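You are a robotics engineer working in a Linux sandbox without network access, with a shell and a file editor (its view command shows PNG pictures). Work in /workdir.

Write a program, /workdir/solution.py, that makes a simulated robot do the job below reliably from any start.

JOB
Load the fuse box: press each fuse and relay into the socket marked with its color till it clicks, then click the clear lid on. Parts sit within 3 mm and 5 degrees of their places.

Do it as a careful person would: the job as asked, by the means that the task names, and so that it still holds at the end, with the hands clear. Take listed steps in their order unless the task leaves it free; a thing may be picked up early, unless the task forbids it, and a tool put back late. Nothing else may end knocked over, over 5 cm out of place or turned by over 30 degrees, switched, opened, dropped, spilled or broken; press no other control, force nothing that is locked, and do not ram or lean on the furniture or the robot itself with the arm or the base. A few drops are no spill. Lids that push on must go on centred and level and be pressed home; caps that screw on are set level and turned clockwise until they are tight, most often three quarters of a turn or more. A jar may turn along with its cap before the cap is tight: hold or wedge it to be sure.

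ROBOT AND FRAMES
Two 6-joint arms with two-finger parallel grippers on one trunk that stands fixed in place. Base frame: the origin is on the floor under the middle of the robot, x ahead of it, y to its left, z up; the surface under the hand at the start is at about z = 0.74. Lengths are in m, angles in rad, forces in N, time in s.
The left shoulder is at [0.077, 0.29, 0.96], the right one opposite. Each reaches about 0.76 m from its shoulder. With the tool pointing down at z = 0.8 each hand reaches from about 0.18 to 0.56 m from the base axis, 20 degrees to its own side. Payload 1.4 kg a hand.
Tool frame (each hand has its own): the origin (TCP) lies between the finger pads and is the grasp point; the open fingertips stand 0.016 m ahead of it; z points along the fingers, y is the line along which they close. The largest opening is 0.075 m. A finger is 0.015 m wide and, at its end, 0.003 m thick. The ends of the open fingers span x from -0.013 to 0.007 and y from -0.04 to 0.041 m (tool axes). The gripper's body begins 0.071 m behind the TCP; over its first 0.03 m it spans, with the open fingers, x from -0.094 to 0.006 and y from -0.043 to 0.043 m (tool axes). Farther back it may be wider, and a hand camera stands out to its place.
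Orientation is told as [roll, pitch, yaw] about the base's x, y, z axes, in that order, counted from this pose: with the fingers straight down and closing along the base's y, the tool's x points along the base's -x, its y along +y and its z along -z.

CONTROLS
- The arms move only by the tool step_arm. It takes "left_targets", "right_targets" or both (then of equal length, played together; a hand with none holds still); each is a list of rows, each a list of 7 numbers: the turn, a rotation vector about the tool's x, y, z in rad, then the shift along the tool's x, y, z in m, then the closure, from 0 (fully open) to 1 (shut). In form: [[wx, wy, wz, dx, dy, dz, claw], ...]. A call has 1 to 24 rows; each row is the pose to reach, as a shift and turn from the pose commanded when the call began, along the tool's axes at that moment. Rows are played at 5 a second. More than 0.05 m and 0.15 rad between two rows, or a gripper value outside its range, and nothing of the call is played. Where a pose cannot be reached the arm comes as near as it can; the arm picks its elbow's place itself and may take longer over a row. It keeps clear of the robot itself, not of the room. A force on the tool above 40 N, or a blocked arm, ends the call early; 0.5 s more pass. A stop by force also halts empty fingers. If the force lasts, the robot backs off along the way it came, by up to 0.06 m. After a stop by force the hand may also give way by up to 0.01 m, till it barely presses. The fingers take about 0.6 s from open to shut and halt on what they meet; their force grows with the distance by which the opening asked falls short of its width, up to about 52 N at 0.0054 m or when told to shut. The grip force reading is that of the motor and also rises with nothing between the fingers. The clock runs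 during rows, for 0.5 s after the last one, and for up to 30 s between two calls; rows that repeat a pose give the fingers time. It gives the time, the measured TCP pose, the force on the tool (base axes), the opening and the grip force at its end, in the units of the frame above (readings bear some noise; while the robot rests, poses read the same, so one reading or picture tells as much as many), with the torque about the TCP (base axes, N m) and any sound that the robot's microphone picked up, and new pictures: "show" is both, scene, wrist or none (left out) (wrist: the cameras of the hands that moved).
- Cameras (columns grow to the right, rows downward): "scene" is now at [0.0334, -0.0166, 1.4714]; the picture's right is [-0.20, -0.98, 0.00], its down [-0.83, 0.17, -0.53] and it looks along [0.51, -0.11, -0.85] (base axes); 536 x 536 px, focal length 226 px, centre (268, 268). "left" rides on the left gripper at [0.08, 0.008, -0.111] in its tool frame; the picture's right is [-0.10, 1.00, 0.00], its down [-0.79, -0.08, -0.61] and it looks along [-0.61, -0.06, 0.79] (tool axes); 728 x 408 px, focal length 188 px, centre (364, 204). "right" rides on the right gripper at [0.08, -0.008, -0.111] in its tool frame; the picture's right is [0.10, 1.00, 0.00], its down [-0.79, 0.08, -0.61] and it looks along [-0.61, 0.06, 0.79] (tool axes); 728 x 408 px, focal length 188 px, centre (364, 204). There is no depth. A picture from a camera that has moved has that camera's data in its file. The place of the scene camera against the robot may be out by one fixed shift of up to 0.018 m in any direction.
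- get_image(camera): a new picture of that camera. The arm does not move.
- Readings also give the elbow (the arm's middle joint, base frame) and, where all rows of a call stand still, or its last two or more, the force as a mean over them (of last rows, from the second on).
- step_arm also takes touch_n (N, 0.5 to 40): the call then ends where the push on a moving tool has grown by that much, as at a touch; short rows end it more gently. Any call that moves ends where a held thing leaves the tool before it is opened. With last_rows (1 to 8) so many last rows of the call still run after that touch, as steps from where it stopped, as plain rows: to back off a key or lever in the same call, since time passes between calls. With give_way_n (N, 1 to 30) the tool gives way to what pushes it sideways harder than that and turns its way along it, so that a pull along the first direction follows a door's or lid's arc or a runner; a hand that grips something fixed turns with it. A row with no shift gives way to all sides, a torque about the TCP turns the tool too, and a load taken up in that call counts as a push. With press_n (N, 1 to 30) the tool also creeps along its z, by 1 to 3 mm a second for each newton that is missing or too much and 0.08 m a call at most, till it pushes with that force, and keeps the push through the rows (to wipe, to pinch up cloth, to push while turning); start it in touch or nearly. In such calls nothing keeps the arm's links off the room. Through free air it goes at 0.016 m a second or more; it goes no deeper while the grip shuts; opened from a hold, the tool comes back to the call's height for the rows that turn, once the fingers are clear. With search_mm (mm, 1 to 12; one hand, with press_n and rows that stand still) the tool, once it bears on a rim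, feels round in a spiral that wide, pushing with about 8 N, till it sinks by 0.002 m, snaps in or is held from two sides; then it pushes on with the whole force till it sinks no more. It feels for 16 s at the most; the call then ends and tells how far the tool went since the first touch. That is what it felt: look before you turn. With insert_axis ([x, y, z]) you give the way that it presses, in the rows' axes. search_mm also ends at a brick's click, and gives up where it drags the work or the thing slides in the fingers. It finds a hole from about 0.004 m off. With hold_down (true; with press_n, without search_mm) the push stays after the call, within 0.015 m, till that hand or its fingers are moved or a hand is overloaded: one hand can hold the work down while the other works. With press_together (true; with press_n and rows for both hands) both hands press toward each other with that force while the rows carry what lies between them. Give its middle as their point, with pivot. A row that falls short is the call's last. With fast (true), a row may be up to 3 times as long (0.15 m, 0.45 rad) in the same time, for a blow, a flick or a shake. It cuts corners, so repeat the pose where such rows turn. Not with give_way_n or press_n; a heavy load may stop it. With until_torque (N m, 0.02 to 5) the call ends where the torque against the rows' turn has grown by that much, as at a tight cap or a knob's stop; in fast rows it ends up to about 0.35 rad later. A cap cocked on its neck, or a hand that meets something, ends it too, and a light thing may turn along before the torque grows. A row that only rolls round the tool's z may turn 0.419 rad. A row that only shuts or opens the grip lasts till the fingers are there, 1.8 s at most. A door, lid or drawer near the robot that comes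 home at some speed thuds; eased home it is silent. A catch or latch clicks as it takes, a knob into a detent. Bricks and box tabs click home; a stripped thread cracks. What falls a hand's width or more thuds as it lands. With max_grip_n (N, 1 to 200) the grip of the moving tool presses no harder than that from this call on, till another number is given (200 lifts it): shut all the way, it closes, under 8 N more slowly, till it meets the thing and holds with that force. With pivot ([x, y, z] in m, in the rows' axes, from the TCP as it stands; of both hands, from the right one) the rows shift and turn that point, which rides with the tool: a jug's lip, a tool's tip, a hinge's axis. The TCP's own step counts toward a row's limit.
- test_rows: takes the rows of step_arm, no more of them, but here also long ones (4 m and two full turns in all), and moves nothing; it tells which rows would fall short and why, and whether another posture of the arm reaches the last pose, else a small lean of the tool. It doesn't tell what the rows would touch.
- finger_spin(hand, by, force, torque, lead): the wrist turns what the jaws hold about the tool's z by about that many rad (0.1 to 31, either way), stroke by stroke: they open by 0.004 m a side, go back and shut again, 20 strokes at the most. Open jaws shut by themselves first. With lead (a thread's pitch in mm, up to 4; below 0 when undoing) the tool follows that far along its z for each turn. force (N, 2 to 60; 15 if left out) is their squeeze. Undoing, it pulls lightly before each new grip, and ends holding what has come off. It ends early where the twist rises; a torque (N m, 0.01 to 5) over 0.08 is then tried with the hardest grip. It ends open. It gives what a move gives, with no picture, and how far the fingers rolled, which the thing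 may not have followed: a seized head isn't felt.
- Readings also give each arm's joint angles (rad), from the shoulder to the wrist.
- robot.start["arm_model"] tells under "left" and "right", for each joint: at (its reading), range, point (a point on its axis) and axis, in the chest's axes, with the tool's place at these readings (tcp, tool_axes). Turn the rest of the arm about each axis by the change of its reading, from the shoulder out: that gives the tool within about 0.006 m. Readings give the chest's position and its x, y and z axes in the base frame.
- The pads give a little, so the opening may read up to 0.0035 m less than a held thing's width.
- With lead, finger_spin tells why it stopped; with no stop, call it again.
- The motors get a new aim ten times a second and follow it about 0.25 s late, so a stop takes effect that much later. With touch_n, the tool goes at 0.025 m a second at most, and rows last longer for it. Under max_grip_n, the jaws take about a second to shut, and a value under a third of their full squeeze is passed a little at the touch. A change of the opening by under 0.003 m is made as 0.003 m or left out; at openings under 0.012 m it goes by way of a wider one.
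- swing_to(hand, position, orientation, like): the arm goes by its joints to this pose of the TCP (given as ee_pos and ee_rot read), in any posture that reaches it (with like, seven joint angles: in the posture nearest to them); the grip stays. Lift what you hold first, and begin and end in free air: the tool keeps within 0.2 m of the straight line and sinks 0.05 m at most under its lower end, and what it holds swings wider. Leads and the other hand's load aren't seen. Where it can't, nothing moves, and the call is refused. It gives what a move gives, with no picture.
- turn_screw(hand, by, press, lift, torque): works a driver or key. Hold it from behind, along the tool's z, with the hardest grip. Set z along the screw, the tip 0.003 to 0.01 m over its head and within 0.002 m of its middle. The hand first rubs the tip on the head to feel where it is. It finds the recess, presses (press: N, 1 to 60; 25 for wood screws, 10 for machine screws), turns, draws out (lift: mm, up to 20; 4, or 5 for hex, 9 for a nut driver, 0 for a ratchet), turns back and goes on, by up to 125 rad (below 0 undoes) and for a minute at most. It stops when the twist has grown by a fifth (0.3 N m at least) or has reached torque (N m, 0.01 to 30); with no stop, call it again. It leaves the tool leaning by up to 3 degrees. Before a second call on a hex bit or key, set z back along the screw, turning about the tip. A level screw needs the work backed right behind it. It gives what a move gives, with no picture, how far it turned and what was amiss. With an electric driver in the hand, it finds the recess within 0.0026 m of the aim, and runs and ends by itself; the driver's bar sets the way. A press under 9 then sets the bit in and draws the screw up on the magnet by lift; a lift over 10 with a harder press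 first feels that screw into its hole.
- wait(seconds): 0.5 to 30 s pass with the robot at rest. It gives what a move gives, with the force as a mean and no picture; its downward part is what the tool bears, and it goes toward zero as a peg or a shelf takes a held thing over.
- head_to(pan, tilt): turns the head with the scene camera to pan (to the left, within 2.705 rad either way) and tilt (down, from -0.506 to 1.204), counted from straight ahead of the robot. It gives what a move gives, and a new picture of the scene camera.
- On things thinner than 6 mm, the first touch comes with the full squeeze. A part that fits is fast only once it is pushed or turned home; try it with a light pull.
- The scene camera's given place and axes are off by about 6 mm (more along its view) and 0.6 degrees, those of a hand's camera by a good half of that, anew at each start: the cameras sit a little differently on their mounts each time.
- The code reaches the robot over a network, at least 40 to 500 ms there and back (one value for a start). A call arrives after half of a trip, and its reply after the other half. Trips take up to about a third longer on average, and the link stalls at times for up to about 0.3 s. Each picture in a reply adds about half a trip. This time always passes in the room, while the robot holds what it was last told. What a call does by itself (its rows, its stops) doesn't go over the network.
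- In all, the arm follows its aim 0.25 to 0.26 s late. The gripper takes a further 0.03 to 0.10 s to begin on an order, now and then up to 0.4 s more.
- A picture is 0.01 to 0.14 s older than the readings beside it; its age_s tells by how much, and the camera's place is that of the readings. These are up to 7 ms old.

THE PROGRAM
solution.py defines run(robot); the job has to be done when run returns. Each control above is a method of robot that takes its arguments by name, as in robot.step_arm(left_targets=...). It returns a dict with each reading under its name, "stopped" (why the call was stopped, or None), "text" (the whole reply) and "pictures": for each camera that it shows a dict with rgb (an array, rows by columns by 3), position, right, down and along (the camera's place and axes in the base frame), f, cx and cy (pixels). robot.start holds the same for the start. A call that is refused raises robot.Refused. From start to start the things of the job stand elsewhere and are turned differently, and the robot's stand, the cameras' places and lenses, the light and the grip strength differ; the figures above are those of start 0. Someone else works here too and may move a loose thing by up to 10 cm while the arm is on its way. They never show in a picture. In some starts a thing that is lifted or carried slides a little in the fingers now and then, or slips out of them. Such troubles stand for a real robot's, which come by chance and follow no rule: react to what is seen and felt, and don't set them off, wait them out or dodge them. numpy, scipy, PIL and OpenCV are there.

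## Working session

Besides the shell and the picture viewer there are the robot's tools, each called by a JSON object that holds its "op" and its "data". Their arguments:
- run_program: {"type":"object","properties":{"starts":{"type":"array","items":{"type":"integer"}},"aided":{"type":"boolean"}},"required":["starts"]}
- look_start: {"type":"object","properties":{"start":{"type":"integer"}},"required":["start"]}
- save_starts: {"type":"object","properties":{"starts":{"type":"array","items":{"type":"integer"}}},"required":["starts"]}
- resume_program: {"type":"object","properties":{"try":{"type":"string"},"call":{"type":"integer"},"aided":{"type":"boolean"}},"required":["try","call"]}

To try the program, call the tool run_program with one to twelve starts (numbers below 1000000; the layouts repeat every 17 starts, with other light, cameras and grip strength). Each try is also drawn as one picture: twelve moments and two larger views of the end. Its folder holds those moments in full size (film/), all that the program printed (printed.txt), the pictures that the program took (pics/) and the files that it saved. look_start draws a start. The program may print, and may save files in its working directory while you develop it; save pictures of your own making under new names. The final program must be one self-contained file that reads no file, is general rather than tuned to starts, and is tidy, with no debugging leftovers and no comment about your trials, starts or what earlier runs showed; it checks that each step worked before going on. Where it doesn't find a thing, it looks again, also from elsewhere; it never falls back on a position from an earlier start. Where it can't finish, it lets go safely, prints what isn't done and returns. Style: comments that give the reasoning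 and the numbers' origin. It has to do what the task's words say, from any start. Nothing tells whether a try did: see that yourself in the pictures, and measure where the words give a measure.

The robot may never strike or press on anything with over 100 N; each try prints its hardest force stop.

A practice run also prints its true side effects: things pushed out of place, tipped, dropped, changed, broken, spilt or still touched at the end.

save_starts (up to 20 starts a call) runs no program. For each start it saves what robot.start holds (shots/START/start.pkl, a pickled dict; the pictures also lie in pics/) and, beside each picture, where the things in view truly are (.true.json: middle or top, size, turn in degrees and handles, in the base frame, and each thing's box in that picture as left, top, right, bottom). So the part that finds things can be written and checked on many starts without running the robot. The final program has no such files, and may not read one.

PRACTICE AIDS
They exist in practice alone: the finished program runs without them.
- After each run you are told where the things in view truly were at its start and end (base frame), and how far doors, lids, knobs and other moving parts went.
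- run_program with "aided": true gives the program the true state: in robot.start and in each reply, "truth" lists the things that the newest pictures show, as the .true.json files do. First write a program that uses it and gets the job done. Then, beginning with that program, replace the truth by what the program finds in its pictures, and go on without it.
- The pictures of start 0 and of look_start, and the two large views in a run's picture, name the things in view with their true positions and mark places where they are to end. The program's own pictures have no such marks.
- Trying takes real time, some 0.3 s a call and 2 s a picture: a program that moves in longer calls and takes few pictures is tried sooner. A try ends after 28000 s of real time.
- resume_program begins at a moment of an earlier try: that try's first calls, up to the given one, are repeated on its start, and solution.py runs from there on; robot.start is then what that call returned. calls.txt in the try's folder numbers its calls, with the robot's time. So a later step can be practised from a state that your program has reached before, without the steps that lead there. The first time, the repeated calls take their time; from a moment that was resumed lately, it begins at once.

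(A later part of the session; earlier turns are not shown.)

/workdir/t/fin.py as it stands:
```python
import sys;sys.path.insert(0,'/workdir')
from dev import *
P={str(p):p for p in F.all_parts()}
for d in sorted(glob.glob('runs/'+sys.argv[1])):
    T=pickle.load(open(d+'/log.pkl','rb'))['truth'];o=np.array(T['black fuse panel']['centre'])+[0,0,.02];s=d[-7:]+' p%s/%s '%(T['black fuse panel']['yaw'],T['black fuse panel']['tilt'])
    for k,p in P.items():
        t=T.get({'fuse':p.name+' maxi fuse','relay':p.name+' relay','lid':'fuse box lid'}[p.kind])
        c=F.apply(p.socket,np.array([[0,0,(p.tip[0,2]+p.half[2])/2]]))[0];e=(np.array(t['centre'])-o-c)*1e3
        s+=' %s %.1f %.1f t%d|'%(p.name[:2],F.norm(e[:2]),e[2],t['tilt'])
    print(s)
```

{"op": "run_program", "data": {"starts": [60,61,62,63,69,73,57,58], "aided": true}}

```text
start 60: the program ran to its end; ended at 1616 s after 810 calls; force stops 0; side effects: none; picture: runs/031_start60/film.png
truly, at the start (base frame, m): yellow maxi fuse middle [0.515, 0.195, 0.774], turned -90.0 degrees; green maxi fuse middle [0.369, -0.026, 0.744], turned -110.0 degrees; orange maxi fuse middle [0.627, 0.045, 0.759], turned -49.0 degrees; red maxi fuse middle [0.359, 0.113, 0.744], turned -7.0 degrees; blue maxi fuse middle [0.376, 0.171, 0.744], turned -58.0 degrees; brown maxi fuse middle [0.651, 0.207, 0.759], turned 9.0 degrees; white maxi fuse middle [0.397, 0.064, 0.759], turned -165.0 degrees; purple maxi fuse middle [0.612, 0.278, 0.744], turned 8.0 degrees; horn relay middle [0.647, 0.151, 0.769], turned -100.0 degrees; fan relay middle [0.597, 0.12, 0.776], turned -90.0 degrees; pump relay middle [0.523, 0.31, 0.754], turned 82.0 degrees; fuse box lid middle [0.497, -0.365, 0.786],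 turned 79.0 degrees; black fuse panel middle [0.505, -0.08, 0.775], turned -90.0 degrees; fuse box parts board middle [0.545, -0.08, 0.754], turned -90.0 degrees
truly, at the end (base frame, m): yellow maxi fuse middle [0.488, 0.015, 0.8], turned -90.0 degrees; green maxi fuse middle [0.487, -0.012, 0.8], turned 90.0 degrees; orange maxi fuse middle [0.488, -0.039, 0.8], turned -90.0 degrees; red maxi fuse middle [0.488, -0.066, 0.801], turned 90.0 degrees; blue maxi fuse middle [0.488, -0.093, 0.801], turned 90.0 degrees; brown maxi fuse middle [0.487, -0.12, 0.8], turned 90.0 degrees; white maxi fuse middle [0.488, -0.147, 0.801], turned 90.0 degrees; purple maxi fuse middle [0.488, -0.174, 0.8], turned 90.0 degrees; horn relay middle [0.537, -0.01, 0.803], turned 90.0 degrees; fan relay middle [0.537, -0.079, 0.804], turned -90.0 degrees; pump relay middle [0.537, -0.15, 0.803], turned 90.0 degrees; fuse box lid middle [0.506, -0.08, 0.816], turned -90.0 degrees; black fuse panel middle [0.506, -0.08, 0.775], turned -90.0 degrees
no clear path for the right arm
no clear path for the right arm
the fan relay slipped out of the left hand
the horn relay is not where it was
the clear lid does not click home
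All fuses and relays are in, and the lid is on.

start 61: the program ran to its end; ended at 1894 s after 880 calls; force stops 0; side effects: none; picture: runs/031_start61/film.png
truly, at the start (base frame, m): yellow maxi fuse middle [0.545, 0.23, 0.744], turned -55.0 degrees; green maxi fuse middle [0.378, -0.008, 0.744], turned 81.0 degrees; orange maxi fuse middle [0.671, 0.053, 0.759], turned -178.0 degrees; red maxi fuse middle [0.366, 0.026, 0.744], turned 178.0 degrees; blue maxi fuse middle [0.367, 0.122, 0.744], turned -102.0 degrees; brown maxi fuse middle [0.648, 0.155, 0.759], turned -176.0 degrees; white maxi fuse middle [0.403, -0.048, 0.759], turned -168.0 degrees; purple maxi fuse middle [0.515, 0.182, 0.774], turned -90.0 degrees; horn relay middle [0.685, 0.158, 0.769], turned -14.0 degrees; fan relay middle [0.617, -0.062, 0.769], turned 70.0 degrees; pump relay middle [0.633, 0.249, 0.754], turned 86.0 degrees; fuse box lid middle [0.509, -0.439, 0.786], turned -90.0 degrees; black fuse panel middle [0.505, -0.13, 0.775], turned -90.0 degrees; fuse box parts board middle [0.545, -0.13, 0.754], turned -90.0 degrees
truly, at the end (base frame, m): yellow maxi fuse middle [0.487, -0.036, 0.8], turned -90.0 degrees; green maxi fuse middle [0.487, -0.063, 0.8], turned -90.0 degrees; orange maxi fuse middle [0.487, -0.09, 0.8], turned 90.0 degrees; red maxi fuse middle [0.487, -0.117, 0.8], turned 90.0 degrees; blue maxi fuse middle [0.488, -0.144, 0.8], turned -90.0 degrees; brown maxi fuse middle [0.487, -0.171, 0.8], turned 90.0 degrees; white maxi fuse middle [0.487, -0.198, 0.8], turned -90.0 degrees; purple maxi fuse middle [0.487, -0.225, 0.8], turned 90.0 degrees; horn relay middle [0.537, -0.06, 0.803], turned -90.0 degrees; fan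 relay middle [0.536, -0.13, 0.803], turned 90.0 degrees; pump relay middle [0.536, -0.2, 0.803], turned -90.0 degrees; fuse box lid middle [0.505, -0.13, 0.816], turned 90.0 degrees; black fuse panel middle [0.505, -0.13, 0.775], turned -90.0 degrees; fuse box parts board middle [0.545, -0.13, 0.754], turned -90.0 degrees
the fan relay is not where it was
the fan relay is not where it was
the brown fuse slipped out of the right hand
the orange fuse is not where it was
the green fuse slipped out of the right hand
the clear lid slipped out of the right hand
All fuses and relays are in, and the lid is on.

start 62: the program ran to its end; ended at 2739 s after 1250 calls; force stops 0; side effects: none; picture: runs/031_start62/film.png
truly, at the start (base frame, m): yellow maxi fuse middle [0.515, 0.145, 0.774], turned -90.0 degrees; green maxi fuse middle [0.346, 0.077, 0.744], turned 101.0 degrees; orange maxi fuse middle [0.597, -0.084, 0.761], turned 14.0 degrees; red maxi fuse middle [0.401, -0.084, 0.759], turned -157.0 degrees; blue maxi fuse middle [0.395, 0.083, 0.759], turned 170.0 degrees; brown maxi fuse middle [0.663, 0.125, 0.759], turned -91.0 degrees; white maxi fuse middle [0.379, 0.02, 0.744], turned -64.0 degrees; purple maxi fuse middle [0.533, 0.226, 0.744], turned -110.0 degrees; horn relay middle [0.597, 0.126, 0.776], turned -90.0 degrees; fan relay middle [0.649, -0.043, 0.769], turned -124.0 degrees; pump relay middle [0.667, 0.191, 0.769], turned -40.0 degrees; fuse box lid middle [0.522, -0.447, 0.786], turned -125.0 degrees; black fuse panel middle [0.505, -0.13, 0.775], turned -90.0 degrees; fuse box parts board middle [0.545, -0.13, 0.754], turned -90.0 degrees
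truly, at the end (base frame, m): yellow maxi fuse middle [0.488, -0.036, 0.8], turned -90.0 degrees; green maxi fuse middle [0.488, -0.063, 0.8], turned 90.0 degrees; orange maxi fuse middle [0.488, -0.09, 0.8], turned 90.0 degrees; red maxi fuse middle [0.488, -0.117, 0.8], turned 90.0 degrees; blue maxi fuse middle [0.488, -0.144, 0.8], turned 90.0 degrees; brown maxi fuse middle [0.488, -0.171, 0.8], turned -90.0 degrees; white maxi fuse middle [0.488, -0.198, 0.8], turned -90.0 degrees; purple maxi fuse middle [0.487, -0.225, 0.8], turned 90.0 degrees; horn relay middle [0.537, -0.06, 0.803], turned 90.0 degrees; fan relay middle [0.536, -0.13, 0.803], turned 90.0 degrees; pump relay middle [0.537, -0.2, 0.803], turned 90.0 degrees; fuse box lid middle [0.618, -0.204, 0.814], turned -101.0 degrees; black fuse panel middle [0.506, -0.13, 0.775], turned -90.0 degrees; fuse box parts board middle [0.545, -0.13, 0.754], turned -90.0 degrees
the orange fuse is not where it was
the fan relay slipped out of the right hand
the fan relay is not where it was
the fan relay cannot be handed over as it is held
the red fuse slipped out of the right hand
the clear lid slipped out of the right hand
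the clear lid is nowhere to be seen
the clear lid is nowhere to be seen
the clear lid is nowhere to be seen
the clear lid is nowhere to be seen
the clear lid is nowhere to be seen
the right camera finds no viewpoint
the clear lid is nowhere to be seen
the clear lid is nowhere to be seen
the clear lid is nowhere to be seen
the clear lid is nowhere to be seen
the clear lid is nowhere to be seen
Not clicked in: clear lid

start 63: the program ran to its end; ended at 3373 s after 1688 calls; force stops 0; side effects: none; picture: runs/031_start63/film.png
truly, at the start (base frame, m): yellow maxi fuse middle [0.515, 0.095, 0.774], turned -90.0 degrees; green maxi fuse middle [0.367, 0.049, 0.744], turned -38.0 degrees; orange maxi fuse middle [0.602, -0.199, 0.759], turned 86.0 degrees; red maxi fuse middle [0.369, -0.054, 0.744], turned 104.0 degrees; blue maxi fuse middle [0.375, -0.107, 0.744], turned -96.0 degrees; brown maxi fuse middle [0.526, 0.188, 0.744], turned 151.0 degrees; white maxi fuse middle [0.448, 0.178, 0.744], turned -85.0 degrees; purple maxi fuse middle [0.515, 0.132, 0.774], turned -90.0 degrees; horn relay middle [0.729, 0.136, 0.754], turned 26.0 degrees; fan relay middle [0.64, -0.226, 0.769], turned 169.0 degrees; pump relay middle [0.597, 0.132, 0.776], turned -90.0 degrees; fuse box lid middle [0.515, -0.526, 0.784], turned -19.0 degrees; black fuse panel middle [0.505, -0.18, 0.775], turned -90.0 degrees; fuse box parts board middle [0.545, -0.18, 0.754], turned -90.0 degrees; mailer leaflet middle [0.617, 0.71, 0.913], turned -90.0 degrees
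truly, at the end (base frame, m): yellow maxi fuse middle [0.487, -0.085, 0.8], turned -90.0 degrees; green maxi fuse middle [0.488, -0.112, 0.801], turned 90.0 degrees; orange maxi fuse middle [0.487, -0.139, 0.8], turned -90.0 degrees; red maxi fuse middle [0.488, -0.166, 0.8], turned -90.0 degrees; blue maxi fuse middle [0.487, -0.193, 0.8], turned -90.0 degrees; brown maxi fuse middle [0.488, -0.22, 0.8], turned 90.0 degrees; white maxi fuse middle [0.489, -0.254, 0.808], turned 90.0 degrees; purple maxi fuse middle [0.488, -0.274, 0.8], turned 90.0 degrees; horn relay middle [0.537, -0.109, 0.803], turned -90.0 degrees; fan relay middle [0.537, -0.18, 0.803], turned -90.0 degrees; pump relay middle [0.537, -0.25, 0.803], turned 90.0 degrees; fuse box lid middle [0.512, -0.527, 0.783], turned -19.0 degrees; black fuse panel middle [0.506, -0.179, 0.775], turned -90.0 degrees; fuse box parts board middle [0.545, -0.18, 0.754], turned -90.0 degrees
the pump relay slipped out of the right hand
the white fuse slipped out of the right hand
the white fuse does not show clearly
the white fuse is nowhere to be seen
the white fuse is nowhere to be seen
the white fuse is nowhere to be seen
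the white fuse is nowhere to be seen
the white fuse does not show clearly
the white fuse is nowhere to be seen
the white fuse is nowhere to be seen
the white fuse is nowhere to be seen
the white fuse does not show clearly
Not clicked in: white fuse, clear lid

start 69: the program ran to its end; ended at 1529 s after 729 calls; force stops 0; side effects: none; picture: runs/031_start69/film.png
truly, at the start (base frame, m): yellow maxi fuse middle [0.515, 0.045, 0.774], turned -90.0 degrees; green maxi fuse middle [0.387, -0.205, 0.752], turned 179.0 degrees; orange maxi fuse middle [0.515, -0.029, 0.774], turned -90.0 degrees; red maxi fuse middle [0.381, -0.087, 0.751], turned 150.0 degrees; blue maxi fuse middle [0.382, -0.143, 0.752], turned 180.0 degrees; brown maxi fuse middle [0.515, 0.008, 0.774], turned -90.0 degrees; white maxi fuse middle [0.366, -0.032, 0.744], turned -168.0 degrees; purple maxi fuse middle [0.673, 0.152, 0.744], turned 96.0 degrees; horn relay middle [0.669, 0.04, 0.769], turned 129.0 degrees; fan relay middle [0.627, -0.122, 0.769], turned 121.0 degrees; pump relay middle [0.515, 0.161, 0.754], turned 50.0 degrees; fuse box lid middle [0.581, -0.548, 0.786], turned 117.0 degrees; black fuse panel middle [0.505, -0.23, 0.775], turned -90.0 degrees; fuse box parts board middle [0.545, -0.23, 0.754], turned -90.0 degrees; mailer leaflet middle [0.617, 0.66, 0.913], turned -90.0 degrees
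truly, at the end (base frame, m): yellow maxi fuse middle [0.488, -0.135, 0.8], turned -90.0 degrees; green maxi fuse middle [0.488, -0.162, 0.8], turned 90.0 degrees; orange maxi fuse middle [0.488, -0.189, 0.8], turned -90.0 degrees; red maxi fuse middle [0.488, -0.216, 0.8], turned -90.0 degrees; blue maxi fuse middle [0.488, -0.243, 0.8], turned 90.0 degrees; brown maxi fuse middle [0.488, -0.27, 0.8], turned -90.0 degrees; white maxi fuse middle [0.488, -0.297, 0.8], turned -90.0 degrees; purple maxi fuse middle [0.487, -0.324, 0.8], turned 90.0 degrees; horn relay middle [0.537, -0.16, 0.803], turned -90.0 degrees; fan relay middle [0.537, -0.23, 0.803], turned 90.0 degrees; pump relay middle [0.537, -0.3, 0.803], turned -90.0 degrees; fuse box lid middle [0.506, -0.23, 0.816], turned -90.0 degrees; black fuse panel middle [0.506, -0.23, 0.775], turned -90.0 degrees; fuse box parts board middle [0.545, -0.23, 0.754], turned -90.0 degrees
the red fuse cannot be handed over as it is held
All fuses and relays are in, and the lid is on.

start 73: the program ran to its end; ended at 1521 s after 702 calls; force stops 0; side effects: none; picture: runs/031_start73/film.png
truly, at the start (base frame, m): yellow maxi fuse middle [0.639, 0.176, 0.744], turned -6.0 degrees; green maxi fuse middle [0.412, -0.12, 0.761], turned 180.0 degrees; orange maxi fuse middle [0.679, -0.268, 0.759], turned -79.0 degrees; red maxi fuse middle [0.411, 0.186, 0.744], turned 110.0 degrees; blue maxi fuse middle [0.405, -0.065, 0.759], turned 99.0 degrees; brown maxi fuse middle [0.515, 0.058, 0.774], turned -90.0 degrees; white maxi fuse middle [0.364, -0.032, 0.744], turned 81.0 degrees; purple maxi fuse middle [0.515, 0.132, 0.774], turned -90.0 degrees; horn relay middle [0.743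, 0.078, 0.758], turned 9.0 degrees; fan relay middle [0.639, -0.05, 0.769], turned 6.0 degrees; pump relay middle [0.548, 0.199, 0.754], turned 66.0 degrees; fuse box lid middle [0.5, -0.526, 0.785], turned 114.0 degrees; black fuse panel middle [0.505, -0.18, 0.775], turned -90.0 degrees; fuse box parts board middle [0.545, -0.18, 0.754], turned -90.0 degrees
truly, at the end (base frame, m): yellow maxi fuse middle [0.488, -0.085, 0.8], turned -90.0 degrees; green maxi fuse middle [0.488, -0.112, 0.8], turned 90.0 degrees; orange maxi fuse middle [0.487, -0.139, 0.8], turned -90.0 degrees; red maxi fuse middle [0.487, -0.166, 0.8], turned -90.0 degrees; blue maxi fuse middle [0.487, -0.193, 0.8], turned -90.0 degrees; brown maxi fuse middle [0.487, -0.22, 0.8], turned -90.0 degrees; white maxi fuse middle [0.487, -0.247, 0.8], turned 90.0 degrees; purple maxi fuse middle [0.487, -0.274, 0.8], turned -90.0 degrees; horn relay middle [0.537, -0.11, 0.803], turned 90.0 degrees; fan relay middle [0.536, -0.18, 0.803], turned 90.0 degrees; pump relay middle [0.536, -0.25, 0.803], turned 90.0 degrees; fuse box lid middle [0.505, -0.18, 0.816], turned -90.0 degrees; black fuse panel middle [0.505, -0.18, 0.775], turned -90.0 degrees; fuse box parts board middle [0.545, -0.18, 0.754], turned -90.0 degrees
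All fuses and relays are in, and the lid is on.

start 57: the program ran to its end; ended at 1576 s after 738 calls; force stops 0; side effects: none; picture: runs/031_start57/film.png
truly, at the start (base frame, m): yellow maxi fuse middle [0.515, 0.095, 0.774], turned -90.0 degrees; green maxi fuse middle [0.375, -0.035, 0.744], turned 93.0 degrees; orange maxi fuse middle [0.655, -0.223, 0.759], turned 40.0 degrees; red maxi fuse middle [0.478, 0.189, 0.744], turned 126.0 degrees; blue maxi fuse middle [0.378, -0.005, 0.745], turned 104.0 degrees; brown maxi fuse middle [0.651, 0.181, 0.744], turned 67.0 degrees; white maxi fuse middle [0.366, -0.147, 0.744], turned -9.0 degrees; purple maxi fuse middle [0.529, 0.179, 0.744], turned -31.0 degrees; horn relay middle [0.617, 0.218, 0.754], turned 75.0 degrees; fan relay middle [0.621, -0.144, 0.769], turned 179.0 degrees; pump relay middle [0.656, 0.094, 0.769], turned -149.0 degrees; fuse box lid middle [0.53, -0.5, 0.786], turned 158.0 degrees; black fuse panel middle [0.505, -0.18, 0.775], turned -90.0 degrees; fuse box parts board middle [0.545, -0.18, 0.754], turned -90.0 degrees
truly, at the end (base frame, m): yellow maxi fuse middle [0.488, -0.086, 0.8], turned -90.0 degrees; green maxi fuse middle [0.487, -0.113, 0.8], turned -90.0 degrees; orange maxi fuse middle [0.487, -0.14, 0.8], turned 90.0 degrees; red maxi fuse middle [0.487, -0.167, 0.8], turned 90.0 degrees; blue maxi fuse middle [0.487, -0.194, 0.8], turned -90.0 degrees; brown maxi fuse middle [0.487, -0.221, 0.8], turned -90.0 degrees; white maxi fuse middle [0.487, -0.248, 0.8], turned -90.0 degrees; purple maxi fuse middle [0.487, -0.275, 0.8], turned -90.0 degrees; horn relay middle [0.536, -0.11, 0.803], turned 90.0 degrees; fan relay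 middle [0.536, -0.18, 0.803], turned -90.0 degrees; pump relay middle [0.536, -0.25, 0.803], turned 90.0 degrees; fuse box lid middle [0.506, -0.18, 0.816], turned -90.0 degrees; black fuse panel middle [0.506, -0.18, 0.775], turned -90.0 degrees; fuse box parts board middle [0.545, -0.18, 0.754], turned -90.0 degrees
All fuses and relays are in, and the lid is on.

start 58: the program ran to its end; ended at 1332 s after 690 calls; force stops 0; side effects: none; picture: runs/031_start58/film.png
truly, at the start (base frame, m): yellow maxi fuse middle [0.515, 0.095, 0.774], turned -90.0 degrees; green maxi fuse middle [0.398, -0.091, 0.759], turned -169.0 degrees; orange maxi fuse middle [0.622, -0.118, 0.759], turned 7.0 degrees; red maxi fuse middle [0.374, -0.06, 0.744], turned 93.0 degrees; blue maxi fuse middle [0.363, -0.026, 0.744], turned -166.0 degrees; brown maxi fuse middle [0.515, 0.058, 0.774], turned -90.0 degrees; white maxi fuse middle [0.372, 0.057, 0.744], turned 121.0 degrees; purple maxi fuse middle [0.608, 0.18, 0.744], turned 134.0 degrees; horn relay middle [0.677, 0.138, 0.769], turned -86.0 degrees; fan relay middle [0.649, -0.237, 0.769], turned -135.0 degrees; pump relay middle [0.663, 0.073, 0.769], turned 153.0 degrees; fuse box lid middle [0.542, -0.507, 0.786], turned -95.0 degrees; black fuse panel middle [0.505, -0.18, 0.775], turned -90.0 degrees; fuse box parts board middle [0.545, -0.18, 0.754], turned -90.0 degrees
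truly, at the end (base frame, m): yellow maxi fuse middle [0.487, -0.086, 0.8], turned -90.0 degrees; green maxi fuse middle [0.487, -0.113, 0.8], turned -90.0 degrees; orange maxi fuse middle [0.487, -0.14, 0.8], turned 90.0 degrees; red maxi fuse middle [0.486, -0.167, 0.8], turned -90.0 degrees; blue maxi fuse middle [0.486, -0.194, 0.8], turned 90.0 degrees; brown maxi fuse middle [0.487, -0.221, 0.8], turned -90.0 degrees; white maxi fuse middle [0.487, -0.248, 0.8], turned -90.0 degrees; purple maxi fuse middle [0.487, -0.275, 0.8], turned 90.0 degrees; horn relay middle [0.535, -0.11, 0.803], turned 90.0 degrees; fan relay middle [0.536, -0.18, 0.803], turned -90.0 degrees; pump relay middle [0.536, -0.25, 0.803], turned -90.0 degrees; fuse box lid middle [0.505, -0.18, 0.816], turned 90.0 degrees; black fuse panel middle [0.505, -0.18, 0.775], turned -90.0 degrees; fuse box parts board middle [0.545, -0.18, 0.754], turned -90.0 degrees
All fuses and relays are in, and the lid is on.
```

```bash
cd /workdir; ./py t/fin.py '031*' | cut -c1-230
```

```text
start57 p-90.0/0  ye 0.7 0.6 t0| gr 1.6 0.6 t1| or 1.6 0.6 t0| re 1.6 0.6 t1| bl 1.6 0.6 t0| br 1.6 0.6 t0| wh 1.6 0.6 t0| pu 1.6 0.6 t0| ho 1.6 0.6 t1| fa 1.6 0.6 t2| pu 1.6 0.6 t2| cl 0.0 -0.0 t0|
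start58 p-90.0/0  ye 0.7 0.6 t1| gr 0.7 0.6 t2| or 0.7 0.6 t0| re 1.6 0.6 t0| bl 1.6 0.6 t0| br 0.7 0.6 t1| wh 0.7 0.6 t0| pu 0.7 0.6 t1| ho 1.6 0.6 t0| fa 0.6 0.6 t1| pu 0.6 0.6 t1| cl 0.0 -0.0 t0|
start60 p-90.0/0  ye 0.7 0.6 t1| gr 1.6 0.6 t1| or 0.7 0.6 t1| re 0.7 1.6 t2| bl 0.7 1.6 t0| br 1.6 0.6 t0| wh 0.7 1.6 t1| pu 0.7 0.6 t0| ho 0.6 0.6 t2| fa 1.2 1.6 t0| pu 0.6 0.6 t1| cl 0.0 -0.0 t0|
start61 p-90.0/0  ye 0.7 0.6 t0| gr 0.7 0.6 t1| or 0.7 0.6 t1| re 0.7 0.6 t1| bl 0.7 0.6 t1| br 0.7 0.6 t0| wh 0.7 0.6 t1| pu 0.7 0.6 t1| ho 0.4 0.6 t1| fa 0.6 0.6 t0| pu 0.6 0.6 t1| cl 0.0 -0.0 t0|
start62 p-90.0/0  ye 0.7 0.6 t0| gr 0.7 0.6 t0| or 0.7 0.6 t0| re 0.7 0.6 t1| bl 0.7 0.6 t0| br 0.7 0.6 t0| wh 0.7 0.6 t0| pu 1.6 0.6 t0| ho 0.6 0.6 t0| fa 1.6 0.6 t0| pu 0.6 0.6 t1| cl 134.2 -2.0 t35|
start63 p-90.0/0  ye 1.6 0.6 t1| gr 0.7 1.6 t0| or 1.6 0.6 t0| re 0.7 0.6 t1| bl 1.6 0.6 t0| br 0.7 0.6 t1| wh 7.5 8.6 t27| pu 0.7 0.6 t0| ho 0.6 0.6 t0| fa 1.2 0.6 t2| pu 1.2 0.6 t1| cl 348.1 -33.0 t9|
start69 p-90.0/0  ye 0.7 0.6 t1| gr 0.7 0.6 t0| or 0.7 0.6 t1| re 0.7 0.6 t1| bl 0.7 0.6 t0| br 0.7 0.6 t0| wh 0.7 0.6 t2| pu 1.6 0.6 t0| ho 0.6 0.6 t2| fa 0.6 0.6 t1| pu 0.6 0.6 t0| cl 0.0 -0.0 t0|
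start73 p-90.0/0  ye 0.7 0.6 t2| gr 0.7 0.6 t0| or 0.7 0.6 t0| re 0.7 0.6 t1| bl 0.7 0.6 t1| br 0.7 0.6 t1| wh 0.7 0.6 t0| pu 0.7 0.6 t0| ho 0.4 0.6 t0| fa 0.6 0.6 t1| pu 0.6 0.6 t0| cl 0.0 -0.0 t0|
```

```bash
cd /workdir; ls; wc -l src/*.py
```

```text
__pycache__
build.sh
dev.py
devsol.py
fusebox.py
hooks.py
kin.py
loc.py
mem.log
mont.py
pics
py
runs
shots
solution.py
src
src_bak_018
src_bak_021
src_bak_024
start0
t
v
   262 src/10_geometry.py
   188 src/20_equipment.py
   166 src/30_pictures.py
   338 src/35_parts.py
    63 src/37_lid.py
   138 src/40_calibration.py
   337 src/50_motion.py
   184 src/60_survey.py
   189 src/70_grasps.py
   272 src/80_steps.py
   124 src/90_job.py
  2261 total
Context 5: full job in src/90_job.py; backup src_bak_021
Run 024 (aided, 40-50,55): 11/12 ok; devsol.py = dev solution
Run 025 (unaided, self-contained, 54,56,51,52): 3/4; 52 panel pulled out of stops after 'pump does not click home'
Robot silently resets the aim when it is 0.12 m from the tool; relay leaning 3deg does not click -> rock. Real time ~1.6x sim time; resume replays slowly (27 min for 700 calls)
```

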